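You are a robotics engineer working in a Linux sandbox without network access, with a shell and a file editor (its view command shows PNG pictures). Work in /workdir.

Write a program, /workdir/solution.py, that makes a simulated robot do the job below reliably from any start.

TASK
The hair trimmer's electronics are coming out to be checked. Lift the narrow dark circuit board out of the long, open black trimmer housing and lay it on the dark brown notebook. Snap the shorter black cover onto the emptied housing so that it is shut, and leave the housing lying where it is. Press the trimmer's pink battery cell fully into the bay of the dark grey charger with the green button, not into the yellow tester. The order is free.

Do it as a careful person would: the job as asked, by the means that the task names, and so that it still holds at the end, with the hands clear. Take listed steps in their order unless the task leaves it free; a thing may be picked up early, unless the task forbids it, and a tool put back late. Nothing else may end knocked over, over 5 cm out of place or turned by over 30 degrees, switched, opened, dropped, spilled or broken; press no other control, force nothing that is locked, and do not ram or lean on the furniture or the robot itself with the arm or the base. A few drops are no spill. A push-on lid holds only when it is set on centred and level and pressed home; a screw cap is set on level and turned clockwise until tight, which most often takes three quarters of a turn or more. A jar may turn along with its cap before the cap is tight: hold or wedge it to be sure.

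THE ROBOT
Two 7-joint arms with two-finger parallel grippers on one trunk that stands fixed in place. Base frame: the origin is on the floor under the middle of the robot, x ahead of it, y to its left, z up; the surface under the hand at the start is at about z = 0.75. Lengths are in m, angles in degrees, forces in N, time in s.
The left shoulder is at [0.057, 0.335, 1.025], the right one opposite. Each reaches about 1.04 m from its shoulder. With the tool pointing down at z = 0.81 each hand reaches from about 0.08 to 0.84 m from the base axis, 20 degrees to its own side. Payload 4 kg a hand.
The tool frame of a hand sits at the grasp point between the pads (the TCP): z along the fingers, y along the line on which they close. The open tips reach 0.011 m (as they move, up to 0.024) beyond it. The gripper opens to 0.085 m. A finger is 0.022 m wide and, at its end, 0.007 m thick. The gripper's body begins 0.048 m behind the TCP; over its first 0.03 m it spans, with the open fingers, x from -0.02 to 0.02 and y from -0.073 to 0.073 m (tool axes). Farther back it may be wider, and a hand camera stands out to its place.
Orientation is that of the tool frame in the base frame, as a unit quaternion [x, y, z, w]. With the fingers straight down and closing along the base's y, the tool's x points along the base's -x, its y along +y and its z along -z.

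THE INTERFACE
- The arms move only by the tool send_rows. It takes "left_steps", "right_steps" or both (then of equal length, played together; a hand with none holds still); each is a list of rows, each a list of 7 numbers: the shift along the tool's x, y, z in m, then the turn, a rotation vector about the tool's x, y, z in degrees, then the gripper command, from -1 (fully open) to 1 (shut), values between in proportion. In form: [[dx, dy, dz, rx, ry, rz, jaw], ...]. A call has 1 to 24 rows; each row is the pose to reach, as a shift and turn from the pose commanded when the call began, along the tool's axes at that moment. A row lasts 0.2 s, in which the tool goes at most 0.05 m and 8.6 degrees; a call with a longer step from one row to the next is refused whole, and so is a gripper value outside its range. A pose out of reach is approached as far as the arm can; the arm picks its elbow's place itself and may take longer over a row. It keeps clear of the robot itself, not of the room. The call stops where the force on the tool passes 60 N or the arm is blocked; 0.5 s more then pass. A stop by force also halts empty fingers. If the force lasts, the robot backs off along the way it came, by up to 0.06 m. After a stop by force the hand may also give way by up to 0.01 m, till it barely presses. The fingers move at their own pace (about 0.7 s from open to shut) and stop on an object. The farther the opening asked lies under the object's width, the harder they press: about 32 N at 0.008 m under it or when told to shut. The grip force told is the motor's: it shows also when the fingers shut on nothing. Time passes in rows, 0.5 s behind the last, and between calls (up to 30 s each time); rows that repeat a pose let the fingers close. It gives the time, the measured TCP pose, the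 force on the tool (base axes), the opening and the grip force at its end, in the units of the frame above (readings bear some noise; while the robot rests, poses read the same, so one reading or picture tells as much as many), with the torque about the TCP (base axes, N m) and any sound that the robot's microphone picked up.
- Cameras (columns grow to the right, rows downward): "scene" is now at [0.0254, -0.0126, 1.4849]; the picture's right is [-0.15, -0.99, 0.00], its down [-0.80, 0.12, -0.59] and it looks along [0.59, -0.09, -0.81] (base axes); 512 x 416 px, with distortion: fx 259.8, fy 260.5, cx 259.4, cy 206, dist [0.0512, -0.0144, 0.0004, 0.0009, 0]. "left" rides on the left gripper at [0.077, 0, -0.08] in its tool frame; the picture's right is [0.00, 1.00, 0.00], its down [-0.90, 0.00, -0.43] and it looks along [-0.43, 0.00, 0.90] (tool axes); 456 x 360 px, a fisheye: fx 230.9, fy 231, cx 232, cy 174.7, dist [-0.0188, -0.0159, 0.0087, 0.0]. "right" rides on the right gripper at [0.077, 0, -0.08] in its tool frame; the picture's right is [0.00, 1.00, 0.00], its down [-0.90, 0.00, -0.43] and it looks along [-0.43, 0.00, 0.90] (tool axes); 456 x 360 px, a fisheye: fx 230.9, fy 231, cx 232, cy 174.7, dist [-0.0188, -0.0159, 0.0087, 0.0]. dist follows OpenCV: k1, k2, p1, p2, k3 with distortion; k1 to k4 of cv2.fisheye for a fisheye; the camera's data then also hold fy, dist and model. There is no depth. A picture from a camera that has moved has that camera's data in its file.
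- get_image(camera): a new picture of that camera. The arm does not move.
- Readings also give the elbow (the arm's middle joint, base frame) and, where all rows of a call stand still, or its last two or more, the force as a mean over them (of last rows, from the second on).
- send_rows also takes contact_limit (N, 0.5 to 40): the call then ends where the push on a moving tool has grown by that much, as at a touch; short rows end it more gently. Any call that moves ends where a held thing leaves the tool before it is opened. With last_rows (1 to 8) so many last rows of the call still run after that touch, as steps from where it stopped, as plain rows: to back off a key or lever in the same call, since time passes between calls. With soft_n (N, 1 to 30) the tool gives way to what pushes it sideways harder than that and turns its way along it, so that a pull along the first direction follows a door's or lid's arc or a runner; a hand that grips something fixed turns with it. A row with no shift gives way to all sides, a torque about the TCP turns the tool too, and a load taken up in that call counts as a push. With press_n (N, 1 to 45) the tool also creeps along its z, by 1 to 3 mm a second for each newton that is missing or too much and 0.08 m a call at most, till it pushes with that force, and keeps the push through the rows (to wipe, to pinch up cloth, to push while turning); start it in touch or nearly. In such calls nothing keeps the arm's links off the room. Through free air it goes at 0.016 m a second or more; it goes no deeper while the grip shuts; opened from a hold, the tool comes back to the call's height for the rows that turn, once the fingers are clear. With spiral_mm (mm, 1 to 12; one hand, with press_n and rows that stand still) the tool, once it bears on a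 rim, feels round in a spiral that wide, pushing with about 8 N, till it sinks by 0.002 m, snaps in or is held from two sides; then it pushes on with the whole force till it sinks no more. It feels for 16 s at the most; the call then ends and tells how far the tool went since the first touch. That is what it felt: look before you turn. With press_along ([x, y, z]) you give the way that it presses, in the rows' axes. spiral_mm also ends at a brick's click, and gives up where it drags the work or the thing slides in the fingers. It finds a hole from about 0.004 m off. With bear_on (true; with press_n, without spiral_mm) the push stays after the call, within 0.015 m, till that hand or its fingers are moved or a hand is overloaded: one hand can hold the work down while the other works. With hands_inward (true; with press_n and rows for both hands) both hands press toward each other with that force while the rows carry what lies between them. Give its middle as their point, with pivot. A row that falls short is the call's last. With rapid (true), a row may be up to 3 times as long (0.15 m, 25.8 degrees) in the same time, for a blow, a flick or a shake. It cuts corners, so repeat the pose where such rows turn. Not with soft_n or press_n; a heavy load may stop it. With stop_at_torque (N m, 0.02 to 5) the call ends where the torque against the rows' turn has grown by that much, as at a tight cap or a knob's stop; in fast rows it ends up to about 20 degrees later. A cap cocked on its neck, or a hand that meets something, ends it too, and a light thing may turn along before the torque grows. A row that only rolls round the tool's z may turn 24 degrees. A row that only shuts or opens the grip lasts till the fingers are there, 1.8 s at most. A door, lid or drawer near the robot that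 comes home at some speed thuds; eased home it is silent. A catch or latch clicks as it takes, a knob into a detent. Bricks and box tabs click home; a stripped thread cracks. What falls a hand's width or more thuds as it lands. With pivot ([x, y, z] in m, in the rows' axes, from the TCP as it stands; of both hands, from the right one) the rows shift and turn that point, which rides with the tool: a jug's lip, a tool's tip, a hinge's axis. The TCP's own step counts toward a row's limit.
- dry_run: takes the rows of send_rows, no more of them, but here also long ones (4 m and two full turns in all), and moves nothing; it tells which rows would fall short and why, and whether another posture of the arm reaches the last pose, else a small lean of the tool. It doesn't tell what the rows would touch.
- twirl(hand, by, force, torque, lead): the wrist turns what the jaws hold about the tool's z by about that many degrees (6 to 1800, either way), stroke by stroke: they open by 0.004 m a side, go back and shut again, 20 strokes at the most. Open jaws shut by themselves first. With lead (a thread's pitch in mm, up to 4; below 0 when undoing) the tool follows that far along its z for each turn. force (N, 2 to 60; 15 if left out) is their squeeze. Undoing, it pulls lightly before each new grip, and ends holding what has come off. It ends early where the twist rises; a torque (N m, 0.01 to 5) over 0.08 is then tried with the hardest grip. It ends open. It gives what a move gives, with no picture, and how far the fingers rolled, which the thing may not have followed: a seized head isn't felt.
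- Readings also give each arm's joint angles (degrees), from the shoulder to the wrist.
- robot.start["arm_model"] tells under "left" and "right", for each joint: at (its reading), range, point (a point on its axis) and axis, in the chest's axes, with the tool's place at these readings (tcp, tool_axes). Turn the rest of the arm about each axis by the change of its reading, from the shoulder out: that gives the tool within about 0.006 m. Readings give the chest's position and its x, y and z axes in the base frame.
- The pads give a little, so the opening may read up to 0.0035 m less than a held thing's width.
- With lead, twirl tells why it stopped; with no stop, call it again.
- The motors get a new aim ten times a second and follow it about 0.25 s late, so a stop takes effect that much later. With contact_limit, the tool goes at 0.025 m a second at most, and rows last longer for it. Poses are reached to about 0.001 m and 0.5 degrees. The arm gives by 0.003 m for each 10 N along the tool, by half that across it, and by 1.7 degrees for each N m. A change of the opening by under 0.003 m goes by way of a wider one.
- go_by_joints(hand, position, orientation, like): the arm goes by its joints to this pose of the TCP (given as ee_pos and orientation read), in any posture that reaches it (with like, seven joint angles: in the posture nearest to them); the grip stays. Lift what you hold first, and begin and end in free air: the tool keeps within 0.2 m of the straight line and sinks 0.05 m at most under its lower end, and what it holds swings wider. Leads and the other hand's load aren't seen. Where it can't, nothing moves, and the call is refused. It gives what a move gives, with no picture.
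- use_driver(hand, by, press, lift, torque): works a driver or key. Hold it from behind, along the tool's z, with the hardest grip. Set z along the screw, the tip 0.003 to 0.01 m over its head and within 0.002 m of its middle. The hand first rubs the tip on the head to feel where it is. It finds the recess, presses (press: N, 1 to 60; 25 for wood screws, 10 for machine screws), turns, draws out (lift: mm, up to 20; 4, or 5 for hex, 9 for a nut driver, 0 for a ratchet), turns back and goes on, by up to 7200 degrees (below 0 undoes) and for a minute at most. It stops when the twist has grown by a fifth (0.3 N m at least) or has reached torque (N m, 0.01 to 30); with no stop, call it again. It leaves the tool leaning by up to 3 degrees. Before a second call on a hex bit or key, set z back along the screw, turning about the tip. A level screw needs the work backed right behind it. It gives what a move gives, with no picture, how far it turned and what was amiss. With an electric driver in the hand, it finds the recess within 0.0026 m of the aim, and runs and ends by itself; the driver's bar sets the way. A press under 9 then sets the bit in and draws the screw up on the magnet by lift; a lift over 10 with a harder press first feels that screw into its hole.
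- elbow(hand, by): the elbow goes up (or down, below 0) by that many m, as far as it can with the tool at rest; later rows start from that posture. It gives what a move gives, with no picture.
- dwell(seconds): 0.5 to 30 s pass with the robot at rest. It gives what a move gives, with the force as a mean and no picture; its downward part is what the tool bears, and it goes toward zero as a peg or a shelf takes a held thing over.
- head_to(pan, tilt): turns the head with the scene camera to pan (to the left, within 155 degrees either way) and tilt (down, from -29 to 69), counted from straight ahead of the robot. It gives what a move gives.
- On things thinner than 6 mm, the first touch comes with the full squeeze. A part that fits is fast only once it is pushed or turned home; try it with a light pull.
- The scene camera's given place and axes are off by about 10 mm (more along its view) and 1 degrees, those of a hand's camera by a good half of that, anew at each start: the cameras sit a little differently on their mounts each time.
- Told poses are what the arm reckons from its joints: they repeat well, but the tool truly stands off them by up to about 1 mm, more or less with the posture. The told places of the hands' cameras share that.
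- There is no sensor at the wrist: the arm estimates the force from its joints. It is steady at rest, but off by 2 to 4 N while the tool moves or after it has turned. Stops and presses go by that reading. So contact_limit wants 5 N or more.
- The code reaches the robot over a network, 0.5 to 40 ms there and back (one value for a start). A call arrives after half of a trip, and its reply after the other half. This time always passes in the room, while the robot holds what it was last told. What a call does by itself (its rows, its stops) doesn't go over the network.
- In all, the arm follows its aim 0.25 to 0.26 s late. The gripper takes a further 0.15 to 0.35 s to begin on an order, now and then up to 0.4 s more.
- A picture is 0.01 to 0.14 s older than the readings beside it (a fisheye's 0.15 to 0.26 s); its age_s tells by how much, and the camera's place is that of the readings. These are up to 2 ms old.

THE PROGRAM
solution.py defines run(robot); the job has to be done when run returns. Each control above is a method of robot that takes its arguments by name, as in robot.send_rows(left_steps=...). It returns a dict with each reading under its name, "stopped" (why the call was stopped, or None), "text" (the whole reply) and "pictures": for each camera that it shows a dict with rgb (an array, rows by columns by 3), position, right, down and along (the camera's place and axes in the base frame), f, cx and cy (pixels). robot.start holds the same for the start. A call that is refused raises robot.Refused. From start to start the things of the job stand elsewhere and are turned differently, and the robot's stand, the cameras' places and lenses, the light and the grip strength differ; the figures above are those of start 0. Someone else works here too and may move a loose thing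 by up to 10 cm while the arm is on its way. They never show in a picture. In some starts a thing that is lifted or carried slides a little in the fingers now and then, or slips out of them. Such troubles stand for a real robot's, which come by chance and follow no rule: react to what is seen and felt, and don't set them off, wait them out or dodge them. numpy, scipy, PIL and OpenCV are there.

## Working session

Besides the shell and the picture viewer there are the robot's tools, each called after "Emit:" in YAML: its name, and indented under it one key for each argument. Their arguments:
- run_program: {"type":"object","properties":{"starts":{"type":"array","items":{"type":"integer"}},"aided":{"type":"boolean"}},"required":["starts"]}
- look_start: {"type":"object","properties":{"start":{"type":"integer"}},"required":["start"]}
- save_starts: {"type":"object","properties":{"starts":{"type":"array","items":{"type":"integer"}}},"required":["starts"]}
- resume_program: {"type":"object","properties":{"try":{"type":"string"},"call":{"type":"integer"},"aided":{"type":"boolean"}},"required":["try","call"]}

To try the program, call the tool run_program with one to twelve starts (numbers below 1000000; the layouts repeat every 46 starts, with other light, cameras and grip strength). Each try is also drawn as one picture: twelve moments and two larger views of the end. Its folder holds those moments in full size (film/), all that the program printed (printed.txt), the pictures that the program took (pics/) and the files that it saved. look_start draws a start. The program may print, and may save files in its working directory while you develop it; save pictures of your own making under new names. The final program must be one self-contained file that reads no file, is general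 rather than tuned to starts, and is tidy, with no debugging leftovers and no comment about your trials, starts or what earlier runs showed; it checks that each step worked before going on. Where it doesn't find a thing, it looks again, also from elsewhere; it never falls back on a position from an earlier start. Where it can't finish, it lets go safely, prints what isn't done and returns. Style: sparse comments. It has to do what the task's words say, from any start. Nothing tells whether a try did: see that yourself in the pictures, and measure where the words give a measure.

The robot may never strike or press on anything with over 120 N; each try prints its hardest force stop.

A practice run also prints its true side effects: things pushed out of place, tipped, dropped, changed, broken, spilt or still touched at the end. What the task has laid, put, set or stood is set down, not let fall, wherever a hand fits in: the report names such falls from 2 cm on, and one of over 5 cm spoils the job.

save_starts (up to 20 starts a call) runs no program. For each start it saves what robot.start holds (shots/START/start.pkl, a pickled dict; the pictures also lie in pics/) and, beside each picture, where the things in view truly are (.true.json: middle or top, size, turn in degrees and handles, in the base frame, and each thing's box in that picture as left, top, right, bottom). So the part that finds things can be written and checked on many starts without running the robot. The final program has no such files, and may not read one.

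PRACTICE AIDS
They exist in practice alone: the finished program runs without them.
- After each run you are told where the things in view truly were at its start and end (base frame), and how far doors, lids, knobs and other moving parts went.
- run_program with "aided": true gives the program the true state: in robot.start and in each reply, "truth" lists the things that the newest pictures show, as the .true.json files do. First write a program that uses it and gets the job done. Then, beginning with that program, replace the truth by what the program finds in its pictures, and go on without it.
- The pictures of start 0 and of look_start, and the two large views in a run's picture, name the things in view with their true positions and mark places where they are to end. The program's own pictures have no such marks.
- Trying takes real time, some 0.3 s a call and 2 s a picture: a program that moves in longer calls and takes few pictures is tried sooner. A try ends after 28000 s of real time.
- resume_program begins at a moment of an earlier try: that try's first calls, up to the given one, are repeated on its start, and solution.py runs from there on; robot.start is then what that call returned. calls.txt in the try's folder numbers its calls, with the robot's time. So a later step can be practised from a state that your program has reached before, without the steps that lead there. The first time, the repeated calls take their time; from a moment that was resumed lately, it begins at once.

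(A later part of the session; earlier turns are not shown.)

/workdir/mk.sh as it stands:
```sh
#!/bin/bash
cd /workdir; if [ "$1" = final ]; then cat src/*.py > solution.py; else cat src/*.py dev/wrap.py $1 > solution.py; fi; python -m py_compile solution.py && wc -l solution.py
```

```bash
cd /workdir && cat src/a_geom.py src/b_vision.py src/c_fit.py; cat dev/wrap.py; cat dev/rep.sh
```

```text
"""Board onto the notebook, cover onto the housing, cell into the charger."""
import contextlib
import itertools

import cv2
import numpy as np
from scipy.spatial.transform import Rotation

MM = 0.001
TABLE = 0.75
X, Y, Z = np.eye(3)


class Trouble(Exception):
    """A step did not work out; it may be tried again."""


class OutOfReach(Trouble):
    """The arm does not get to a pose."""


class Blocked(OutOfReach):
    """The hand has met something on its way."""


# ---------------------------------------------------------------- geometry

def turn(vector):
    return Rotation.from_rotvec(vector).as_matrix()


def about(axis, degrees):
    return turn(np.radians(degrees) * axis)


def turn_of(matrix):
    return Rotation.from_matrix(matrix).as_rotvec()


def unit(v):
    return v / (np.linalg.norm(v, axis=-1, keepdims=True) + 1e-12)


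def wrap(degrees):
    return (degrees + 180) % 360 - 180


class Pose:
    def __init__(self, p, R=np.eye(3)):
        self.p, self.R = np.array(p, float), np.array(R, float)

    def __matmul__(self, other):
        return Pose(self(other.p), self.R @ other.R)

    def __call__(self, points):
        return np.asarray(points) @ self.R.T + self.p

    def inverse(self):
        return Pose(-self.p @ self.R, self.R.T)

    def shifted(self, by):
        return Pose(self.p + by, self.R)

    def gap(self, other):
        """Distance (m) and angle (degrees) to another pose."""
        return np.linalg.norm(self.p - other.p), np.degrees(np.linalg.norm(turn_of(self.R.T @ other.R)))

    @property
    def yaw(self):
        R = self.R
        if R[2, 2] < 0:
            R = R * [-1, 1, -1]
        return np.degrees(np.arctan2(R[1, 0] - R[0, 1], R[0, 0] + R[1, 1]))

    @property
    def tilt(self):
        return np.degrees(np.arccos(min(1, abs(self.R[2, 2]))))


def local(x=0, y=0, z=0, yaw=0, pitch=0, roll=0):
    """A pose given in mm and degrees."""
    return Pose(np.array([x, y, z]) * MM, about(Z, yaw) @ about(Y, pitch) @ about(X, roll))


FINGERS_DOWN = Pose([0, 0, 0], np.diag([-1, 1, -1]))


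def tip_reach(width):
    """How far the finger tips stand beyond the TCP at this opening."""
    sine = 0.643 - (0.085 - width) / 0.114
    return 0.011 + 0.057 * (np.sqrt(1 - sine ** 2) - 0.766)


# ---------------------------------------------------------------- pictures

class Mount:
    """How a hand camera really sits, against what the robot tells."""

    def __init__(self):
        self.offset = Pose([0, 0, 0])
        self.known = False


def layers_of(rgb):
    red, green, blue = rgb.transpose(2, 0, 1)
    grey = 0.3 * red + 0.5 * green + 0.2 * blue
    return {"dark": -grey, "light": grey, "pink": np.maximum((red + blue) / 2 - green, -15),
            "green": green - (red + blue) / 2, "warm": red - blue}


def details(grey, fine, coarse):
    """What stands out between two scales (pixels), alike in light and shade."""
    grey = np.log(np.float32(grey) + 0.1)
    return cv2.GaussianBlur(grey, (0, 0), fine) - cv2.GaussianBlur(grey, (0, 0), coarse)


class View:
    def __init__(self, picture, mount, tool, opening):
        self.rgb = picture["rgb"].astype(np.float32)
        self.layers = layers_of(self.rgb)
        self.mount, self.tool, self.opening = mount, tool, opening
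        u, _, vt = np.linalg.svd(np.array([picture["right"], picture["down"], picture["along"]], float).T)
        self.told = Pose(picture["position"], u @ vt)
        self.focal = np.array([picture["f"], picture.get("fy", picture["f"])])
        self.centre = np.array([picture["cx"], picture["cy"]])
        self.lens = np.append(np.asarray(picture["dist"])[3::-1], 1)
        self.clear = self.clear_of_fingers()
        self.brightness = np.percentile(self.layers["light"][self.clear > 0], 75) + 1

    @property
    def camera(self):
        return self.told @ self.mount.offset

    def pixels(self, seen):
        radius = np.hypot(seen[..., 0], seen[..., 1]) + 1e-12
        angle = np.arctan2(radius, seen[..., 2])
        scale = angle * np.polyval(self.lens, np.minimum(angle, 1.3) ** 2) / radius
        return seen[..., :2] * scale[..., None] * self.focal + self.centre

    def project(self, points):
        return self.pixels(self.camera.inverse()(points))

    def clear_of_fingers(self):
        mask = np.zeros(self.rgb.shape[:2], np.uint8)
        cv2.circle(mask, tuple(int(c) for c in self.centre), int(self.focal[0]), 1, -1)
        mask[:3] = mask[-25:] = mask[:, :3] = mask[:, -3:] = 0
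        inner, tip = self.opening / 2 / MM, tip_reach(self.opening) / MM
        pad = [(11.5, inner, tip), (11.5, inner + 8, tip), (7.5, inner + 15, tip - 8),
               (11.5, inner, tip - 38), (7.5, inner + 15, tip - 38)]
        links = [(20, inner + 3, tip - 40), (20, inner + 16, tip - 38), (14, inner + 34, tip - 46),
                 (20, 10, -58), (14, 65, -58)]
        for part in (pad, links):
            for side in (1, -1):
                corners = np.array([(s * x, side * y, z) for x, y, z in part for s in (1, -1)]) * MM
                outline = cv2.convexHull(self.project(self.tool(corners)).astype(np.int32))
                cv2.fillConvexPoly(mask, outline, 0)
        size = 5 if self.mount.known else 31
        return cv2.erode(mask, np.ones((size, size), np.uint8)).astype(np.float32)

    def hide(self, corners):
        outline = cv2.convexHull(self.project(corners).astype(np.int32))
        cv2.fillConvexPoly(self.clear, outline, 0)
        cv2.polylines(self.clear, [outline], True, 0, 7)

    def sample(self, image, pixels):
        pixels = pixels.astype(np.float32)
        return cv2.remap(image, pixels[..., 0], pixels[..., 1], cv2.INTER_LINEAR)

    def patch(self, pose, xs, ys):
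        """Colours, and whether they are in sight, on a grid (mm) in the xy plane of pose."""
        grid = np.stack([*np.meshgrid(xs, ys), np.zeros((len(ys), len(xs)))], -1) * MM
        pixels = self.project(pose(grid))
        return self.sample(self.rgb, pixels), self.sample(self.clear, pixels) > 0.99


# ---------------------------------------------------------------- outlines of the things (mm)

class Edge:
    """Points of an outline, with the thing to their left; layer is what is high on the thing's side."""

    def __init__(self, points, layer="dark", shown=None, outward=None):
        points = np.asarray(points, float)
        self.points, self.layer, self.shown = points * MM, layer, shown
        self.along = unit(np.gradient(points, axis=0))
        self.outward = np.cross(self.along, Z) if outward is None else np.broadcast_to(outward, points.shape)

    def visible(self, eye):
        # A wall's upper edge stands against the ground when seen from behind, its lower edge from the front.
        facing = np.sum(unit(eye - self.points) * self.outward, axis=1)
        return {None: facing < 2, "upper": facing < 0.03, "lower": facing > 0.12}[self.shown]


def line(start, end, step=2.0, **options):
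    count = max(3, int(np.linalg.norm(np.subtract(end, start)) / step) + 1)
    return Edge(np.linspace(start, end, count), **options)


def circle(x, y, z, radius, count=20, gap=0.3, **options):
    a = np.linspace(gap, 2 * np.pi - gap, count)
    return Edge(np.c_[x + radius * np.cos(a), y + radius * np.sin(a), np.full(count, z)], **options)


def rectangle(x0, x1, y0, y1, z, corner=1.0, **options):
    points = np.array([(x0, y0, z), (x1, y0, z), (x1, y1, z), (x0, y1, z)], float)
    return [line(a + corner * unit(b - a), b - corner * unit(b - a), **options)
            for a, b in zip(points, np.roll(points, -1, axis=0))]


def flank(x0, x1, half_width, z, **options):
    """One of a thing's long sides: the right one if x0 < x1."""
    x = np.linspace(x0, x1, int(abs(x1 - x0) / 2.5))
    return Edge(np.c_[x, np.sign(x0 - x1) * np.polyval(half_width, x), np.full(len(x), z)], **options)


def red_wire(start, end):
    aside = 1.05 * np.cross(unit(np.subtract(end, start)), Z)
    return [line(start + aside, end + aside, 1.5, layer="pink"), line(end - aside, start - aside, 1.5, layer="pink")]


def cell_outline(eye):
    facing, edges = np.arctan2(eye[2], eye[1]), []
    for side in (1, -1):
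        a = facing + side * np.arccos(min(1, 7 * MM / np.hypot(eye[1], eye[2])))
        out = np.array([0, np.cos(a), np.sin(a)])
        edges.append(line(6.8 * out - 19 * X, 6.8 * out + 19 * X, layer="pink", outward=out))
        # The sleeve ends at the outline, or at the metal where the end face is in sight.
        a, radius = facing + np.linspace(-1, 1, 10), 5.4 if side * eye[0] > 22 * MM else 6.6
        edges.append(Edge(np.c_[np.full(10, side * 21.15), radius * np.cos(a), radius * np.sin(a)], "pink",
                          outward=side * X))
    return edges


HOUSING_WIDTH, COVER_WIDTH = (-4e-5, -0.0255, 16.13), (2.4e-5, -0.0193, 15.5)
HOUSING_OUTLINE = [flank(-63, -19, HOUSING_WIDTH, 14, shown="upper"), flank(24, 63, HOUSING_WIDTH, 14, shown="upper"),
                   flank(63, -63, HOUSING_WIDTH, 14, shown="upper"),
                   line((66, -12, 14), (66, 12, 14), shown="upper"),
                   line((-66, 11, 6.2), (-66, -11, 6.2), shown="upper"),
                   *rectangle(-66, 66, -13.8, 13.8, 0.5, 4, shown="lower")]
COVER_MARKS = [circle(-28.65, 1.43, 12.5, 4.83, gap=0.9, layer="light"),
               *rectangle(-23, 4, -2.3, 3.3, 12, layer="light")[:3]]
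COVER_OUTLINE = [flank(-42, 41, COVER_WIDTH, 7.85, shown="upper"), flank(41, -42, COVER_WIDTH, 7.85, shown="upper"),
                 line((44, -10, 10.7), (44, 10, 10.7), shown="upper"), COVER_MARKS[0]]
COVER_REST = [line((-43.6, 11, 11.2), (-43.6, -11, 11.2), shown="upper"),
              *rectangle(-43.4, 43.4, -14.3, 14.3, -1.3, 4, shown="lower")]
CHARGER_OUTLINE = [*rectangle(-9.86, 33.89, -21, -3.3, 0), circle(-30.05, -12.2, 1.47, 6, layer="green"),
                   *rectangle(-51.45, 51.45, -37.44, 37.44, -2.07, 9, shown="upper")]
NOTEBOOK_OUTLINE = [*rectangle(-52.5, 52.5, -74, 74, 11, 4, shown="upper"),
                    *rectangle(-52.5, 52.5, -74, 74, 0, 4, shown="lower")]
BOARD_OUTLINE = [*rectangle(-9.4, 9.9, -12.4, -7.7, 3.8, layer="light"),
                 *rectangle(26, 33.2, -11.6, -4.4, 4, layer="light"),
                 circle(-29.7, -4.6, 1.3, 1.6, 6, layer="warm"), circle(-29.7, -9.8, 1.3, 1.6, 6, layer="warm"),
                 *red_wire((-37, -3.15, 4), (-32, -4.4, 3)), *red_wire((27, 1.4, 9.2), (32, 0.2, 9.2)),
                 *red_wire((35.5, 3, 13.1), (38.8, 8, 13.1))]
BOARD_BACK = rectangle(-35.4, 35.4, -11.6, 11.6, 0)


# ---------------------------------------------------------------- fitting outlines to pictures

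def trace(view, pose, model, reach):
    """Looks for each edge of the model within reach (pixels) of where the pose puts it."""
    eye = pose.inverse()(view.camera.p)
    steps = np.arange(-reach - 3, reach + 6.01, 0.5)
    found = [np.zeros((0, 10))]
    for number, edge in enumerate(model(eye) if callable(model) else model):
        at = view.project(pose(edge.points))
        keep = edge.visible(eye) & (view.sample(view.clear, at[None])[0] > 0.99)
        if not keep.any():
            continue
        points, at = edge.points[keep], at[keep]
        along = unit(view.project(pose(points + 1e-4 * edge.along[keep])) - at)
        normal = along[:, ::-1] * [1, -1]
        outward = view.project(pose(points + 1e-4 * edge.outward[keep])) - at
        normal *= np.sign(np.sum(normal * outward, axis=1))[:, None]
        probes = at[:, None] + steps[:, None] * normal[:, None]
        profile = sum(view.sample(view.layers[edge.layer], probes + s * along[:, None]) for s in (-1, 0, 1)) / 3
        profile = cv2.GaussianBlur(profile, (7, 1), 1.0)
        fall = np.roll(profile, 1, 1) - np.roll(profile, -1, 1)
        peak = (fall >= np.roll(fall, 1, 1)) & (fall > np.roll(fall, -1, 1)) & (np.abs(steps) <= reach)
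        score = fall * peak * np.exp(-0.5 * (steps / reach) ** 2)
        if edge.layer == "dark":
            score /= 20 - profile
        rows, best = np.arange(len(points)), np.clip(score.argmax(axis=1), 5, len(steps) - 12)
        a, b, c = (fall[rows, best + k] for k in (-1, 0, 1))
        offset = steps[best] + np.clip(0.25 * (a - c) / np.minimum(a - 2 * b + c, -1e-6), -0.5, 0.5)
        sharp = (b > 3) & (score.max(axis=1) > 0)
        # Edges on the ground blur into the shadow.
        weight = sharp * np.clip((b - 2) / 6, 0, 1) * (0.1 if edge.shown == "lower" else 1)
        leeway = sharp * (2.0 if edge.shown == "lower" else 0.9)
        if edge.layer == "dark":
            # A gleaming rim makes a double step, whose darker half lies inside the true outline.
            inner, near, far = (profile[rows, best + k] for k in (-5, 5, 11))
            weight *= 0.15 + 0.85 * np.exp(-((near - far) / (0.25 * np.abs(inner - near) + 3)) ** 2)
        found.append(np.c_[points, at + offset[:, None] * normal, normal, weight, leeway, np.full(len(b), number)])
    return np.vstack(found)


class Fit:
    """Pose of a thing from one or more views.

    spread: how far the pose may leave the guess, in mm and degrees along and about the axes of frame.
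    """

    def __init__(self, views, model, guess, spread, frame=None, reaches=(8, 5, 3, 2)):
        self.views, self.model, self.guess = views, model, guess
        self.frame = np.eye(3) if frame is None else frame
        self.spread = np.r_[np.array(spread[:3]) * MM, np.radians(spread[3:])] + 1e-7
        self.pose, self.swell = guess, 0.0
        self.shifts = np.zeros((len(views), 3))
        self.refine(reaches)

    def refine(self, reaches, calibrate=False):
        for reach in reaches:
            self.traces = [trace(view, self.pose.shifted(shift), self.model, reach)
                           for view, shift in zip(self.views, self.shifts)]
            self.solve([max(0.35, reach * k) for k in (0.5, 0.3, 0.2, 0.15)], calibrate)

    def solve(self, scales, calibrate=False):
        # Unknowns: the pose, the camera's mount, a swelling of all outlines, and a small shift of each view.
        count, mount = len(self.views), self.views[0].mount
        loose = np.r_[[0.008] * 3, [0.02] * 3] if calibrate else np.full(6, 1e-8)
        spread = np.r_[self.spread, loose, 0.15, np.full(3 * count, 0.5 * MM if count > 1 else 1e-8)]
        for scale in scales:
            now = np.r_[(self.pose.p - self.guess.p) @ self.frame, turn_of(self.pose.R @ self.guess.R.T) @ self.frame,
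                        mount.offset.p * calibrate, turn_of(mount.offset.R) * calibrate, self.swell,
                        self.shifts.ravel()]
            normal, gradient = np.eye(len(now)), now / spread
            self.misses = []
            for i, (view, found) in enumerate(zip(self.views, self.traces)):
                camera, arms = view.camera, found[:, :3] @ self.pose.R.T
                seen = camera.inverse()(arms + self.pose.p + self.shifts[i])
                at = view.pixels(seen)
                miss = np.sum((at - found[:, 3:5]) * found[:, 5:7], axis=1) + self.swell
                slope = np.stack([np.sum((view.pixels(seen + 1e-6 * axis) - at) * found[:, 5:7], axis=1) * 1e6
                                  for axis in np.eye(3)], axis=1)
                push = slope @ camera.R.T
                rows = np.zeros((len(found), len(now)))
                rows[:, :13] = np.c_[push @ self.frame, np.cross(arms, push) @ self.frame, -slope @ mount.offset.R.T,
                                     np.cross(slope, seen) @ mount.offset.R.T, np.ones(len(found))]
                rows[:, 13 + 3 * i:16 + 3 * i] = push
                rows *= spread
                weight = found[:, 7] / (1 + (miss / scale) ** 2) ** 2 / scale ** 2
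                normal += rows.T @ (rows * weight[:, None])
                gradient = gradient + rows.T @ (weight * miss)
                self.misses.append(miss)
            step = -np.linalg.solve(normal, gradient) * spread
            self.pose = Pose(self.pose.p + self.frame @ step[:3], turn(self.frame @ step[3:6]) @ self.pose.R)
            if calibrate:
                mount.offset = Pose(mount.offset.p + step[6:9], turn(step[9:12]) @ mount.offset.R)
            self.swell += step[12]
            self.shifts += step[13:].reshape(-1, 3)

    @property
    def matches(self):
        """For each view, how much of the edges in sight was found in its place."""
        shares = []
        for found, miss in zip(self.traces, self.misses):
            edge = found[:, 9].astype(int)
            weight = np.bincount(edge)[edge] ** -0.5
            shares.append(np.sum(weight * (np.abs(miss) < found[:, 8])) / max(weight.sum(), 9))
        return np.array(shares)

    @property
    def match(self):
        return self.matches.mean()




# ---- dev logging
import pickle, time as _time
LOG = []
def _ps(P): return f"({P.p[0]*1000:.1f} {P.p[1]*1000:.1f} {P.p[2]*1000:.1f}) y{P.yaw:.1f} t{P.tilt:.1f}"
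def _rel(P): return f"({P.p[0]*1000:.1f} {P.p[1]*1000:.1f} {P.p[2]*1000:.1f}) r{np.degrees(turn_of(P.R)).round(1).tolist()}"
STATE = dict(calls=0, t=0)
def _hook(cls, name, after):
    f = getattr(cls, name)
    def g(self, *a, **k):
        try: r = f(self, *a, **k)
        except Trouble as e:
            if name != 'view': print(f"[{STATE['calls']} v{len(LOG)-1}] {name} FAILED {e}")
            raise
        m = after(self, r, *a, **k)
        if m: print(f"[{STATE['calls']} v{len(LOG)-1}] {m}")
        return r
    setattr(cls, name, g)
def _read(self, r, reply):
    STATE['calls'] += 1; STATE['t'] = reply.get('time')
    j = STATE.get('j'+self.name, np.array([self.joints] * 2)); STATE['j'+self.name] = np.array([np.minimum(j[0], self.joints), np.maximum(j[1], self.joints)])
    odd = [l for l in reply['text'].splitlines() if 'heard' in l or 'reach' in l or 'itself' in l]
    if reply.get('stopped') or odd: return f"   {self.name} stopped={reply.get('stopped')} {[o[:150] for o in odd]} at {_ps(self.pose)} j {self.joints.round().tolist()}"
_hook(Hand, 'read', _read)
def _view(self, v):
    STATE['calls'] += 1
    LOG.append(dict(hand=self.name, tool=(v.tool.p, v.tool.R), width=v.opening, off=(self.mount.offset.p, self.mount.offset.R), known=self.mount.known, load=self.load.name if self.load else None))
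    if self.load: return f"   grip {self.load.name} {_rel(Pose(self.grip.p, FINGERS_DOWN.R @ self.grip.R))} m{STATE.get('gm', 0):.2f} w{self.width}"
_hook(Hand, 'view', _view)
_hook(Job, 'confirm', lambda s, r, h, t, g, *a: g and f"confirm {t.name} {r} from {_ps(g)} -> {_ps(t.pose) if r else ''} {STATE.get('like')}")
def _sight(s, r, v): STATE['like'] = [round(float(l), 2) for l, p in r[:3]]
_hook(Thing, 'sightings', _sight)
def _fit(s, r, *a, **k): STATE['fit'] = r; STATE['fits'] = STATE.get('fits', [])[-12:] + [r]
_hook(Thing, 'fit', _fit)
def _settled(s, r, *a):
    f = [f for f in STATE['fits'] if f.pose is s.pose][-1]
    return f"   settle {s.name} {_ps(s.pose)} m{f.matches.round(2).tolist()} sh{np.abs(f.shifts).max()*1000:.2f}"
_hook(Thing, 'settle', _settled)
_hook(Thing, 'still_there', lambda s, r, *a: None if r else f"still_there {s.name} NO {_ps(STATE['fit'].pose)} m{STATE['fit'].match:.2f}")
_hook(Fit, 'refine', lambda s, r, *a, **k: STATE.update(cal=s) if k.get('calibrate') else None)
_hook(Job, 'calibrate', lambda s, r, h: f"calibrate {h.name} {_rel(h.mount.offset)} housing {_ps(s.housing.pose)} m{STATE['cal'].matches.round(2).tolist()} sh{np.abs(STATE['cal'].shifts).max()*1000:.2f} sw{STATE['cal'].swell:.2f}")
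_hook(Job, 'pick', lambda s, r, h, t, *a: f"pick {t.name} w{h.width} j {h.joints.round().tolist()}")
_hook(Hand, 'press', lambda s, r, *a, **k: f"press short {r:.1f} heard '{s.heard}' {STATE.pop('trace', '')}")
_hook(Hand, 'unwind', lambda s, r: f"unwind {s.name} {s.joints.tolist()}")
_hook(Hand, 'park', lambda s, r: f"   park {s.name} range {STATE.get('j'+s.name).round().tolist()}")
_hook(Hand, 'lay_down', lambda s, r, g: f"lay_down goal {_ps(g)}")
def _send(s, r, path, touching=False, **k):
    if touching and len(path) == 2: STATE['trace'] = STATE.get('trace', '') + f" {s.pose.p[2]*1000:.1f}:{s.force[2]:.0f}"
_hook(Hand, 'send', _send)
_mg = Hand.measure_grip
def _mg2(self, view):
    _mg(self, view); STATE['gm'] = Fit([view], self.load.held_outline, self.pose @ self.grip, [1e-3] * 6, None, (2,)).match
Hand.measure_grip = _mg2
_mf = misfit
def misfit(thing, seat):
    r = _mf(thing, seat)
    if r[0] < 15: print(f"   misfit {thing.name} {r[0]:.1f} {r[1]:.1f} {_rel(seat.inverse() @ thing.pose)}")
    return r
import builtins
_OUT = open('log.txt', 'w')
def print(*a):
    _OUT.write(' '.join(map(str, a)) + '\n'); _OUT.flush()
    if not str(a[0]).startswith(('[', '   ')): builtins.print(*a)
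_run = run
def run(robot):
    try: _run(robot)
    finally: pickle.dump(LOG, open('log.pkl', 'wb'))
#!/bin/bash
# usage: rep.sh RUN  -> short digest
for d in /workdir/runs/$1_*; do echo "== $d"; grep -E "FAILED|Setback|Trying|Not done|misfit|press short|stopped=stopped in|out of reach| NO |False|heard: [^s]" $d/log.txt | grep -v "changed by as much" | sed -E "s/heard '.*'.*//; s/; the commanded pose[^[]*//" | cut -c1-${2:-150} | head -${3:-24}; done
```

```bash
cd /workdir && ./mk.sh
```

```text
1140 solution.py
```

Emit:
run_program:
  starts: [1000,1001,1002,1003,1004,1005,1006,1007]

```text
start 1000: the program ran to its end; ended at 439 s after 286 calls; force stops 0; side effects: none; picture: runs/039_start1000/film.png
truly, at the start (base frame, m): circuit board middle [0.37, 0.072, 0.76], turned 90.0 degrees; dark notebook middle [0.316, -0.233, 0.755], turned -54.0 degrees; trimmer housing middle [0.37, 0.051, 0.757], turned 90.0 degrees; battery cell middle [0.457, -0.002, 0.757], turned -152.0 degrees; cell charger bay top [0.621, 0.42, 0.774], turned -63.0 degrees; contact cleaner nozzle middle [0.584, -0.316, 0.964], slid to -0.0 (shut 0.0, open 0.003); flux brush middle [0.518, -0.053, 0.754], turned -92.0 degrees; contact cleaner can middle [0.584, -0.308, 0.853], turned 90.0 degrees; computer mouse middle [0.585, -0.15, 0.772], turned 174.0 degrees; stubby screwdriver middle [0.518, -0.21, 0.766], turned 95.0 degrees; flux tin lid middle [0.584, -0.048, 0.768], turned 90.0 degrees; trimmer cover middle [0.32, 0.201, 0.758], turned 90.0 degrees; flux tin middle [0.584, -0.048, 0.761], turned 90.0 degrees; trimmer power button middle [0.318, 0.172, 0.761], slid to -0.0 (shut 0.0, open 0.001); notebook cover middle [0.316, -0.233, 0.761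], turned to -0.0 degrees (shut 0.0, open 178.0); cell charger middle [0.606, 0.412, 0.768], turned -63.0 degrees
truly, at the end (base frame, m): circuit board middle [0.318, -0.238, 0.77], turned 76.0 degrees; dark notebook middle [0.316, -0.233, 0.755], turned -54.0 degrees; trimmer housing middle [0.371, 0.052, 0.757], turned 91.0 degrees; battery cell middle [0.622, 0.42, 0.781], turned -63.0 degrees; cell charger bay top [0.622, 0.42, 0.774], turned -63.0 degrees; contact cleaner nozzle middle [0.584, -0.316, 0.964], slid to -0.0 (shut 0.0, open 0.003); contact cleaner can middle [0.584, -0.308, 0.853], turned 90.0 degrees; notebook cover middle [0.316, -0.233, 0.761], turned to -0.0 degrees (shut 0.0, open 178.0); stiff cleaning brush middle [0.522, -0.482, 0.754], turned 93.0 degrees; cell charger plug middle [0.575, 0.527, 0.806], turned 0.0 degrees; cell charger cord middle [0.547, 0.482, 0.757]; stubby screwdriver middle [0.518, -0.21, 0.766], turned 95.0 degrees; cell charger middle [0.606, 0.412, 0.768], turned -63.0 degrees; clear tape roll middle [0.582, -0.248, 0.762], turned 90.0 degrees; thermal pad blister pack middle [0.62, -0.385, 0.756], turned 78.0 degrees; green spare board middle [0.518, -0.615, 0.754], turned 94.0 degrees
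truly, parts that move: contact cleaner nozzle slides from 0 (shut) to 3 (open) mm: -0 at the start, -0 to -0 on the way, -0 at the end; trimmer power button slides from 0 (shut) to 1 (open) mm: -0 at the start, -0 to -0 on the way, -0 at the end; notebook cover turns from 0 (shut) to 178 (open) degrees: -0 at the start, -0 to -0 on the way, -0 at the end; motor spring clip slides from -1 (shut) to 1 (open) mm: -0.6 at the start, -0.6 to -0.6 on the way, -0.6 at the end; circuit board spring contact slides from -1 (shut) to 2 (open) mm: -0.6 at the start, -0.6 to -0.6 on the way, -0.6 at the end; soldering iron button slides from 0 (shut) to 1 (open) mm: -0 at the start, -0 to -0 on the way, -0 at the end; charger button slides from 0 (shut) to 1 (open) mm: -0 at the start, -0 to -0 on the way, -0 at the end; cell tester spring contact slides from -1 (shut) to 2 (open) mm: -0.6 at the start, -0.6 to -0.6 on the way, -0.6 at the end
All three steps are done.

start 1001: the program ran to its end; ended at 669 s after 448 calls; force stops 0; side effects: none; picture: runs/039_start1001/film.png
truly, at the start (base frame, m): circuit board middle [0.37, -0.028, 0.76], turned 90.0 degrees; dark notebook middle [0.37, -0.22, 0.755], turned 27.0 degrees; trimmer housing middle [0.37, -0.049, 0.757], turned 90.0 degrees; battery cell middle [0.462, 0.308, 0.757], turned -161.0 degrees; cell charger bay top [0.564, 0.236, 0.777], turned -151.0 degrees; cell charger plug middle [0.575, 0.427, 0.806], turned 0.0 degrees; charger button middle [0.576, 0.276, 0.781], slid to -0.0 (shut 0.0, open 0.001); cell charger cord middle [0.574, 0.345, 0.757]; contact cleaner nozzle middle [0.584, -0.416, 0.964], slid to -0.0 (shut 0.0, open 0.003); cell charger middle [0.556, 0.251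, 0.773], turned -151.0 degrees; flux tin lid middle [0.584, -0.148, 0.768], turned 90.0 degrees; flux brush middle [0.518, -0.153, 0.754], turned -92.0 degrees; flux tin middle [0.584, -0.148, 0.761], turned 90.0 degrees; computer mouse middle [0.585, -0.25, 0.772], turned 174.0 degrees; cordless soldering iron middle [0.654, -0.1, 0.784], turned 90.0 degrees; brass wool pot middle [0.584, -0.068, 0.766], turned 90.0 degrees
truly, at the end (base frame, m): circuit board middle [0.37, -0.222, 0.77], turned 75.0 degrees; dark notebook middle [0.37, -0.22, 0.755], turned 27.0 degrees; trimmer housing middle [0.37, -0.05, 0.757], turned 91.0 degrees; battery cell middle [0.564, 0.234, 0.782], turned -151.0 degrees; cell charger bay top [0.564, 0.235, 0.775], turned -151.0 degrees; contact cleaner nozzle middle [0.584, -0.416, 0.964], slid to -0.0 (shut 0.0, open 0.003); contact cleaner can middle [0.584, -0.408, 0.853], turned 90.0 degrees; cell charger plug middle [0.575, 0.427, 0.806], turned 0.0 degrees; notebook cover middle [0.37, -0.22, 0.761], turned to -0.0 degrees (shut 0.0, open 178.0); stubby screwdriver middle [0.518, -0.31, 0.766], turned 95.0 degrees; cell charger cord middle [0.573, 0.345, 0.756]; clear tape roll middle [0.582, -0.348, 0.762], turned 90.0 degrees; cell charger middle [0.555, 0.25, 0.771], turned -151.0 degrees; computer mouse middle [0.585, -0.25, 0.772], turned 174.0 degrees; stiff cleaning brush middle [0.522, -0.582, 0.754], turned 93.0 degrees; flux brush middle [0.518, -0.153, 0.754], turned -92.0 degrees
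truly, parts that move: charger button slides from 0 (shut) to 1 (open) mm: -0 at the start, -0 to -0 on the way, -0 at the end; contact cleaner nozzle slides from 0 (shut) to 3 (open) mm: -0 at the start, -0 to -0 on the way, -0 at the end; notebook cover turns from 0 (shut) to 178 (open) degrees: -0 at the start, -0 to -0 on the way, -0 at the end; trimmer power button slides from 0 (shut) to 1 (open) mm: -0 at the start, -0 to -0 on the way, -0 at the end; circuit board spring contact slides from -1 (shut) to 2 (open) mm: -0.6 at the start, -0.6 to -0.6 on the way, -0.6 at the end; motor spring clip slides from -1 (shut) to 1 (open) mm: -0.6 at the start, -0.6 to -0.6 on the way, -0.6 at the end; soldering iron button slides from 0 (shut) to 1 (open) mm: -0 at the start, -0 to -0 on the way, -0 at the end; cell tester spring contact slides from -1 (shut) to 2 (open) mm: -0.6 at the start, -0.6 to -0.6 on the way, -0.6 at the end
Setback: the cover slipped out of the fingers.
Setback: the cover has not snapped on.
All three steps are done.

start 1002: the program ran to its end; ended at 443 s after 293 calls; force stops 0; side effects: none; picture: runs/039_start1002/film.png
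truly, at the start (base frame, m): circuit board middle [0.37, -0.028, 0.76], turned 90.0 degrees; dark notebook middle [0.298, -0.351, 0.755], turned -84.0 degrees; trimmer housing middle [0.37, -0.049, 0.757], turned 90.0 degrees; battery cell middle [0.319, 0.246, 0.757], turned 5.0 degrees; cell charger bay top [0.597, 0.326, 0.774], turned 32.0 degrees; cell charger plug middle [0.575, 0.427, 0.806], turned 0.0 degrees; cell charger cord middle [0.545, 0.343, 0.765]; cell charger middle [0.606, 0.312, 0.768], turned 32.0 degrees; contact cleaner nozzle middle [0.584, -0.416, 0.964], slid to -0.0 (shut 0.0, open 0.003); flux brush middle [0.518, -0.153, 0.754], turned -92.0 degrees; flux tin lid middle [0.584, -0.148, 0.768], turned 90.0 degrees; circuit board spring contact middle [0.367, -0.047, 0.759], slid to -0.0006 (shut -0.001, open 0.002); flux tin middle [0.584, -0.148, 0.761], turned 90.0 degrees; computer mouse middle [0.585, -0.25, 0.772], turned 174.0 degrees; brass wool pot middle [0.584, -0.068, 0.766], turned 90.0 degrees; trimmer cover middle [0.32, 0.101, 0.758], turned 90.0 degrees
truly, at the end (base frame, m): circuit board middle [0.296, -0.355, 0.77], turned 50.0 degrees; dark notebook middle [0.298, -0.351, 0.755], turned -84.0 degrees; trimmer housing middle [0.37, -0.049, 0.757], turned 91.0 degrees; battery cell middle [0.597, 0.326, 0.781], turned 32.0 degrees; cell charger bay top [0.597, 0.326, 0.774], turned 32.0 degrees; contact cleaner nozzle middle [0.584, -0.416, 0.964], slid to -0.0 (shut 0.0, open 0.003); notebook cover middle [0.298, -0.351, 0.761], turned to -0.0 degrees (shut 0.0, open 178.0); contact cleaner can middle [0.584, -0.408, 0.853], turned 90.0 degrees; cell charger plug middle [0.575, 0.427, 0.806], turned 0.0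 degrees; stubby screwdriver middle [0.518, -0.31, 0.766], turned 95.0 degrees; cell charger cord middle [0.545, 0.343, 0.765]; clear tape roll middle [0.582, -0.348, 0.762], turned 90.0 degrees; computer mouse middle [0.585, -0.25, 0.772], turned 174.0 degrees; cell charger middle [0.606, 0.312, 0.768], turned 32.0 degrees; stiff cleaning brush middle [0.522, -0.582, 0.754], turned 93.0 degrees; flux brush middle [0.518, -0.153, 0.754], turned -92.0 degrees
truly, parts that move: contact cleaner nozzle slides from 0 (shut) to 3 (open) mm: -0 at the start, -0 to -0 on the way, -0 at the end; circuit board spring contact slides from -1 (shut) to 2 (open) mm: -0.6 at the start, -0.6 to -0.6 on the way, -0.6 at the end; notebook cover turns from 0 (shut) to 178 (open) degrees: -0 at the start, -0 to -0 on the way, -0 at the end; trimmer power button slides from 0 (shut) to 1 (open) mm: -0 at the start, -0 to -0 on the way, -0 at the end; motor spring clip slides from -1 (shut) to 1 (open) mm: -0.6 at the start, -0.6 to -0.6 on the way, -0.6 at the end; soldering iron button slides from 0 (shut) to 1 (open) mm: -0 at the start, -0 to -0 on the way, -0 at the end; charger button slides from 0 (shut) to 1 (open) mm: -0 at the start, -0 to -0 on the way, -0 at the end; cell tester spring contact slides from -1 (shut) to 2 (open) mm: -0.6 at the start, -0.6 to -0.6 on the way, -0.6 at the end
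All three steps are done.

start 1003: the program ran to its end; ended at 466 s after 297 calls; force stops 0; side effects: none; picture: runs/039_start1003/film.png
truly, at the start (base frame, m): circuit board middle [0.42, 0.072, 0.76], turned 90.0 degrees; dark notebook middle [0.382, -0.364, 0.755], turned 134.0 degrees; trimmer housing middle [0.42, 0.051, 0.757], turned 90.0 degrees; battery cell middle [0.485, 0.106, 0.757], turned -66.0 degrees; cell charger bay top [0.643, 0.401, 0.775], turned 130.0 degrees; contact cleaner nozzle middle [0.634, -0.316, 0.964], slid to -0.0 (shut 0.0, open 0.003); contact cleaner can middle [0.634, -0.308, 0.853], turned 90.0 degrees; stubby screwdriver middle [0.568, -0.21, 0.766], turned 95.0 degrees; computer mouse middle [0.635, -0.15, 0.772], turned 174.0 degrees; clear tape roll middle [0.632, -0.248, 0.762], turned 90.0 degrees; trimmer cover middle [0.37, 0.201, 0.758], turned 90.0 degrees; trimmer power button middle [0.368, 0.172, 0.761], slid to -0.0 (shut 0.0, open 0.001); flux brush middle [0.568, -0.053, 0.754], turned -92.0 degrees; flux tin lid middle [0.634, -0.048, 0.768], turned 90.0 degrees; notebook cover middle [0.382, -0.364, 0.761], turned to -0.0 degrees (shut 0.0, open 178.0); flux tin middle [0.634, -0.048, 0.761], turned 90.0 degrees
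truly, at the end (base frame, m): circuit board middle [0.381, -0.369, 0.77], turned 49.0 degrees; dark notebook middle [0.382, -0.364, 0.755], turned 134.0 degrees; trimmer housing middle [0.419, 0.05, 0.757], turned 91.0 degrees; battery cell middle [0.645, 0.399, 0.782], turned 130.0 degrees; cell charger bay top [0.645, 0.398, 0.775], turned 130.0 degrees; notebook cover middle [0.382, -0.364, 0.761], turned to -0.0 degrees (shut 0.0, open 178.0); contact cleaner nozzle middle [0.634, -0.316, 0.964], slid to -0.0 (shut 0.0, open 0.003); contact cleaner can middle [0.634, -0.308, 0.853], turned 90.0 degrees; stiff cleaning brush middle [0.572, -0.482, 0.754], turned 93.0 degrees; cell charger plug middle [0.625, 0.527, 0.806], turned 0.0 degrees; stubby screwdriver middle [0.568, -0.21, 0.766], turned 95.0 degrees; cell charger cord middle [0.633, 0.44, 0.756]; cell charger middle [0.658, 0.409, 0.769], turned 130.0 degrees; clear tape roll middle [0.632, -0.248, 0.762], turned 90.0 degrees; trimmer cover middle [0.419, 0.072, 0.768], turned 91.0 degrees; thermal pad blister pack middle [0.67, -0.385, 0.756], turned 78.0 degrees
truly, parts that move: contact cleaner nozzle slides from 0 (shut) to 3 (open) mm: -0 at the start, -0 to -0 on the way, -0 at the end; trimmer power button slides from 0 (shut) to 1 (open) mm: -0 at the start, -0 to -0 on the way, -0 at the end; notebook cover turns from 0 (shut) to 178 (open) degrees: -0 at the start, -0 to -0 on the way, -0 at the end; motor spring clip slides from -1 (shut) to 1 (open) mm: -0.6 at the start, -0.6 to -0.6 on the way, -0.6 at the end; circuit board spring contact slides from -1 (shut) to 2 (open) mm: -0.6 at the start, -0.6 to -0.6 on the way, -0.6 at the end; soldering iron button slides from 0 (shut) to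 1 (open) mm: -0 at the start, -0 to -0 on the way, -0 at the end; charger button slides from 0 (shut) to 1 (open) mm: -0 at the start, -0 to -0 on the way, -0 at the end; cell tester spring contact slides from -1 (shut) to 2 (open) mm: -0.6 at the start, -0.6 to -0.6 on the way, -0.6 at the end
All three steps are done.

start 1004: the program ran to its end; ended at 432 s after 283 calls; force stops 0; side effects: none; picture: runs/039_start1004/film.png
truly, at the start (base frame, m): circuit board middle [0.37, -0.028, 0.76], turned 90.0 degrees; dark notebook middle [0.382, -0.271, 0.755], turned -121.0 degrees; trimmer housing middle [0.37, -0.049, 0.757], turned 90.0 degrees; battery cell middle [0.379, 0.07, 0.757], turned 134.0 degrees; cell charger bay top [0.578, 0.279, 0.778], turned 19.0 degrees; charger button middle [0.559, 0.242, 0.779], slid to -0.0 (shut 0.0, open 0.001); cell charger middle [0.583, 0.263, 0.772], turned 19.0 degrees; cell charger cord middle [0.545, 0.341, 0.761]; cell charger plug middle [0.575, 0.427, 0.806], turned 0.0 degrees; contact cleaner nozzle middle [0.584, -0.416, 0.964], slid to -0.0 (shut 0.0, open 0.003); flux brush middle [0.518, -0.153, 0.754], turned -92.0 degrees; notebook cover middle [0.382, -0.271, 0.761], turned to -0.0 degrees (shut 0.0, open 178.0); trimmer cover middle [0.32, 0.101, 0.758], turned 90.0 degrees; flux tin lid middle [0.584, -0.148, 0.768], turned 90.0 degrees; circuit board spring contact middle [0.367, -0.047, 0.759], slid to -0.0006 (shut -0.001, open 0.002); trimmer power button middle [0.319, 0.072, 0.761], slid to -0.0 (shut 0.0, open 0.001)
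truly, at the end (base frame, m): circuit board middle [0.38, -0.275, 0.77], turned 65.0 degrees; dark notebook middle [0.382, -0.271, 0.755], turned -121.0 degrees; trimmer housing middle [0.369, -0.049, 0.757], turned 91.0 degrees; battery cell middle [0.58, 0.279, 0.785], turned 18.0 degrees; cell charger bay top [0.579, 0.28, 0.778], turned 18.0 degrees; contact cleaner nozzle middle [0.584, -0.416, 0.964], slid to -0.0 (shut 0.0, open 0.003); contact cleaner can middle [0.584, -0.408, 0.853], turned 90.0 degrees; notebook cover middle [0.382, -0.271, 0.761], turned to -0.0 degrees (shut 0.0, open 178.0); cell charger plug middle [0.575, 0.427, 0.806], turned 0.0 degrees; stubby screwdriver middle [0.518, -0.31, 0.766], turned 95.0 degrees; cell charger cord middle [0.545, 0.341, 0.761]; clear tape roll middle [0.582, -0.348, 0.762], turned 90.0 degrees; cell charger middle [0.584, 0.264, 0.772], turned 18.0 degrees; computer mouse middle [0.585, -0.25, 0.772], turned 174.0 degrees; stiff cleaning brush middle [0.522, -0.582, 0.754], turned 93.0 degrees; flux brush middle [0.518, -0.153, 0.754], turned -92.0 degrees
truly, parts that move: charger button slides from 0 (shut) to 1 (open) mm: -0 at the start, -0 to -0 on the way, -0 at the end; contact cleaner nozzle slides from 0 (shut) to 3 (open) mm: -0 at the start, -0 to -0 on the way, -0 at the end; notebook cover turns from 0 (shut) to 178 (open) degrees: -0 at the start, -0 to -0 on the way, -0 at the end; circuit board spring contact slides from -1 (shut) to 2 (open) mm: -0.6 at the start, -0.6 to -0.6 on the way, -0.6 at the end; trimmer power button slides from 0 (shut) to 1 (open) mm: -0 at the start, -0 to -0 on the way, -0 at the end; motor spring clip slides from -1 (shut) to 1 (open) mm: -0.6 at the start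, -0.6 to -0.6 on the way, -0.6 at the end; soldering iron button slides from 0 (shut) to 1 (open) mm: -0 at the start, -0 to -0 on the way, -0 at the end; cell tester spring contact slides from -1 (shut) to 2 (open) mm: -0.6 at the start, -0.6 to -0.6 on the way, -0.6 at the end
All three steps are done.

start 1005: the program ran to its end; ended at 662 s after 350 calls; force stops 0; side effects: none; picture: runs/039_start1005/film.png
truly, at the start (base frame, m): circuit board middle [0.37, 0.072, 0.76], turned 90.0 degrees; dark notebook middle [0.274, -0.023, 0.755], turned 9.0 degrees; trimmer housing middle [0.37, 0.051, 0.757], turned 90.0 degrees; battery cell middle [0.463, 0.42, 0.757], turned 78.0 degrees; cell charger bay top [0.701, 0.457, 0.794], turned 49.0 degrees; cell charger plug middle [0.575, 0.527, 0.806], turned 0.0 degrees; cell charger cord middle [0.586, 0.457, 0.785]; cell charger middle [0.691, 0.466, 0.783], turned 49.0 degrees; circuit board spring contact middle [0.367, 0.053, 0.759], slid to -0.0006 (shut -0.001, open 0.002); notebook cover middle [0.274, -0.023, 0.761], turned to -0.0 degrees (shut 0.0, open 178.0); flux brush middle [0.518, -0.053, 0.754], turned -92.0 degrees; trimmer power button middle [0.319, 0.172, 0.761], slid to -0.0 (shut 0.0, open 0.001); trimmer cover middle [0.32, 0.201, 0.758], turned 90.0 degrees; flux tin lid middle [0.584, -0.048, 0.768], turned 90.0 degrees; brass wool pot middle [0.584, 0.032, 0.766], turned 90.0 degrees; flux tin middle [0.584, -0.048, 0.761], turned 90.0 degrees
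truly, at the end (base frame, m): circuit board middle [0.277, -0.025, 0.77], turned 110.0 degrees; dark notebook middle [0.275, -0.023, 0.755], turned 8.0 degrees; trimmer housing middle [0.37, 0.052, 0.757], turned 92.0 degrees; battery cell middle [0.463, 0.42, 0.757], turned 78.0 degrees; cell charger bay top [0.701, 0.457, 0.794], turned 49.0 degrees; contact cleaner nozzle middle [0.584, -0.316, 0.964], slid to -0.0 (shut 0.0, open 0.003); contact cleaner can middle [0.584, -0.308, 0.853], turned 90.0 degrees; cell charger plug middle [0.575, 0.527, 0.806], turned 0.0 degrees; stiff cleaning brush middle [0.522, -0.482, 0.754], turned 93.0 degrees; cell charger cord middle [0.586, 0.457, 0.785]; stubby screwdriver middle [0.518, -0.21, 0.766], turned 95.0 degrees; clear tape roll middle [0.582, -0.248, 0.762], turned 90.0 degrees; thermal pad blister pack middle [0.62, -0.385, 0.756], turned 78.0 degrees; green spare board middle [0.518, -0.615, 0.754], turned 94.0 degrees; trimmer cover middle [0.369, 0.074, 0.768], turned 92.0 degrees; bit case lid middle [0.658, -0.495, 0.784], turned to -0.0 degrees (shut 0.0, open 115.0)
truly, parts that move: circuit board spring contact slides from -1 (shut) to 2 (open) mm: -0.6 at the start, -0.6 to -0.6 on the way, -0.6 at the end; notebook cover turns from 0 (shut) to 178 (open) degrees: -0 at the start, -0 to -0 on the way, -0 at the end; trimmer power button slides from 0 (shut) to 1 (open) mm: -0 at the start, -0 to -0 on the way, -0 at the end; contact cleaner nozzle slides from 0 (shut) to 3 (open) mm: -0 at the start, -0 to -0 on the way, -0 at the end; bit case lid turns from 0 (shut) to 115 (open) degrees: -0 at the start, -0 to -0 on the way, -0 at the end; motor spring clip slides from -1 (shut) to 1 (open) mm: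 -0.6 at the start, -0.6 to -0.6 on the way, -0.6 at the end; soldering iron button slides from 0 (shut) to 1 (open) mm: -0 at the start, -0 to -0 on the way, -0 at the end; circuit board button slides from 0 (shut) to 0 (open) mm: -0 at the start, -0 to -0 on the way, -0 at the end
Setback: the charger is not to be seen.
Setback: the charger is not to be seen.
Setback: the charger is not to be seen.
Setback: the charger is not to be seen.
Setback: the charger is not to be seen.
Setback: the charger is not to be seen.
Not done: the cell is not in the charger.

start 1006: the program ran to its end; ended at 462 s after 299 calls; force stops 0; side effects: none; picture: runs/039_start1006/film.png
truly, at the start (base frame, m): circuit board middle [0.37, 0.072, 0.76], turned 90.0 degrees; dark notebook middle [0.402, -0.361, 0.755], turned 6.0 degrees; trimmer housing middle [0.37, 0.051, 0.757], turned 90.0 degrees; battery cell middle [0.38, 0.281, 0.757], turned 55.0 degrees; cell charger bay top [0.6, 0.427, 0.774], turned 22.0 degrees; contact cleaner nozzle middle [0.584, -0.316, 0.964], slid to -0.0 (shut 0.0, open 0.003); flux brush middle [0.518, -0.053, 0.754], turned -92.0 degrees; trimmer cover middle [0.32, 0.201, 0.758], turned 90.0 degrees; flux tin lid middle [0.584, -0.048, 0.768], turned 90.0 degrees; cell charger cord middle [0.54, 0.448, 0.763]; computer mouse middle [0.585, -0.15, 0.772], turned 174.0 degrees; trimmer power button middle [0.319, 0.172, 0.761], slid to -0.0 (shut 0.0, open 0.001); contact cleaner can middle [0.584, -0.308, 0.853], turned 90.0 degrees; stubby screwdriver middle [0.518, -0.21, 0.766], turned 95.0 degrees; flux tin middle [0.584, -0.048, 0.761], turned 90.0 degrees; cell charger middle [0.606, 0.412, 0.768], turned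 22.0 degrees
truly, at the end (base frame, m): circuit board middle [0.402, -0.365, 0.77], turned 51.0 degrees; dark notebook middle [0.403, -0.361, 0.755], turned 6.0 degrees; trimmer housing middle [0.371, 0.049, 0.757], turned 91.0 degrees; battery cell middle [0.6, 0.427, 0.781], turned 23.0 degrees; cell charger bay top [0.6, 0.427, 0.774], turned 22.0 degrees; contact cleaner nozzle middle [0.584, -0.316, 0.964], slid to -0.0 (shut 0.0, open 0.003); notebook cover middle [0.403, -0.361, 0.761], turned to -0.0 degrees (shut 0.0, open 178.0); contact cleaner can middle [0.584, -0.308, 0.853], turned 90.0 degrees; cell charger cord middle [0.54, 0.448, 0.763]; stiff cleaning brush middle [0.522, -0.482, 0.754], turned 93.0 degrees; cell charger plug middle [0.575, 0.527, 0.806], turned 0.0 degrees; stubby screwdriver middle [0.518, -0.21, 0.766], turned 95.0 degrees; cell charger middle [0.606, 0.412, 0.768], turned 22.0 degrees; clear tape roll middle [0.582, -0.248, 0.762], turned 90.0 degrees; thermal pad blister pack middle [0.62, -0.385, 0.756], turned 78.0 degrees; green spare board middle [0.518, -0.615, 0.754], turned 94.0 degrees
truly, parts that move: contact cleaner nozzle slides from 0 (shut) to 3 (open) mm: -0 at the start, -0 to -0 on the way, -0 at the end; trimmer power button slides from 0 (shut) to 1 (open) mm: -0 at the start, -0 to -0 on the way, -0 at the end; notebook cover turns from 0 (shut) to 178 (open) degrees: -0 at the start, -0 to -0 on the way, -0 at the end; motor spring clip slides from -1 (shut) to 1 (open) mm: -0.6 at the start, -0.6 to -0.6 on the way, -0.6 at the end; soldering iron button slides from 0 (shut) to 1 (open) mm: -0 at the start, -0 to -0 on the way, -0 at the end; circuit board spring contact slides from -1 (shut)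 to 2 (open) mm: -0.6 at the start, -0.6 to -0.6 on the way, -0.6 at the end; charger button slides from 0 (shut) to 1 (open) mm: -0 at the start, -0 to -0 on the way, -0 at the end; cell tester spring contact slides from -1 (shut) to 2 (open) mm: -0.6 at the start, -0.6 to -0.6 on the way, -0.6 at the end
All three steps are done.

start 1007: the program ran to its end; ended at 451 s after 287 calls; force stops 0; side effects: none; picture: runs/039_start1007/film.png
truly, at the start (base frame, m): circuit board middle [0.37, -0.028, 0.76], turned 90.0 degrees; dark notebook middle [0.398, -0.453, 0.755], turned 151.0 degrees; trimmer housing middle [0.37, -0.049, 0.757], turned 90.0 degrees; battery cell middle [0.357, 0.219, 0.757], turned -103.0 degrees; cell charger bay top [0.562, 0.312, 0.777], turned 117.0 degrees; flux brush middle [0.518, -0.153, 0.754], turned -92.0 degrees; flux tin lid middle [0.584, -0.148, 0.768], turned 90.0 degrees; contact cleaner nozzle middle [0.584, -0.416, 0.964], slid to -0.0 (shut 0.0, open 0.003); trimmer cover middle [0.32, 0.101, 0.758], turned 90.0 degrees; brass wool pot middle [0.584, -0.068, 0.766], turned 90.0 degrees; flux tin middle [0.584, -0.148, 0.761], turned 90.0 degrees; computer mouse middle [0.585, -0.25, 0.772], turned 174.0 degrees; cordless soldering iron middle [0.654, -0.1, 0.784], turned 90.0 degrees; stubby screwdriver middle [0.518, -0.31, 0.766], turned 95.0 degrees; cell charger middle [0.578, 0.32, 0.774], turned 117.0 degrees; soldering iron stand middle [0.654, -0.128, 0.77], turned 90.0 degrees
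truly, at the end (base frame, m): circuit board middle [0.396, -0.455, 0.77], turned 36.0 degrees; dark notebook middle [0.398, -0.453, 0.755], turned 151.0 degrees; trimmer housing middle [0.37, -0.049, 0.757], turned 91.0 degrees; battery cell middle [0.562, 0.312, 0.783], turned 117.0 degrees; cell charger bay top [0.563, 0.312, 0.777], turned 117.0 degrees; contact cleaner nozzle middle [0.584, -0.416, 0.964], slid to -0.0 (shut 0.0, open 0.003); notebook cover middle [0.398, -0.453, 0.761], turned to -0.0 degrees (shut 0.0, open 178.0); contact cleaner can middle [0.584, -0.408, 0.853], turned 90.0 degrees; cell charger plug middle [0.575, 0.427, 0.806], turned 0.0 degrees; stubby screwdriver middle [0.518, -0.31, 0.766], turned 95.0 degrees; cell charger middle [0.579, 0.32, 0.774], turned 117.0 degrees; clear tape roll middle [0.582, -0.348, 0.762], turned 90.0 degrees; cell charger cord middle [0.598, 0.337, 0.757]; computer mouse middle [0.585, -0.25, 0.772], turned 174.0 degrees; stiff cleaning brush middle [0.522, -0.582, 0.754], turned 93.0 degrees; flux brush middle [0.518, -0.153, 0.754], turned -92.0 degrees
truly, parts that move: contact cleaner nozzle slides from 0 (shut) to 3 (open) mm: -0 at the start, -0 to -0 on the way, -0 at the end; notebook cover turns from 0 (shut) to 178 (open) degrees: -0 at the start, -0 to -0 on the way, -0 at the end; motor spring clip slides from -1 (shut) to 1 (open) mm: -0.6 at the start, -0.6 to -0.6 on the way, -0.6 at the end; trimmer power button slides from 0 (shut) to 1 (open) mm: -0 at the start, -0 to -0 on the way, -0 at the end; circuit board spring contact slides from -1 (shut) to 2 (open) mm: -0.6 at the start, -0.6 to -0.6 on the way, -0.6 at the end; soldering iron button slides from 0 (shut) to 1 (open)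 mm: -0 at the start, -0 to -0 on the way, -0 at the end; charger button slides from 0 (shut) to 1 (open) mm: -0 at the start, -0 to -0 on the way, -0 at the end; cell tester spring contact slides from -1 (shut) to 2 (open) mm: -0.6 at the start, -0.6 to -0.6 on the way, -0.6 at the end
All three steps are done.
```

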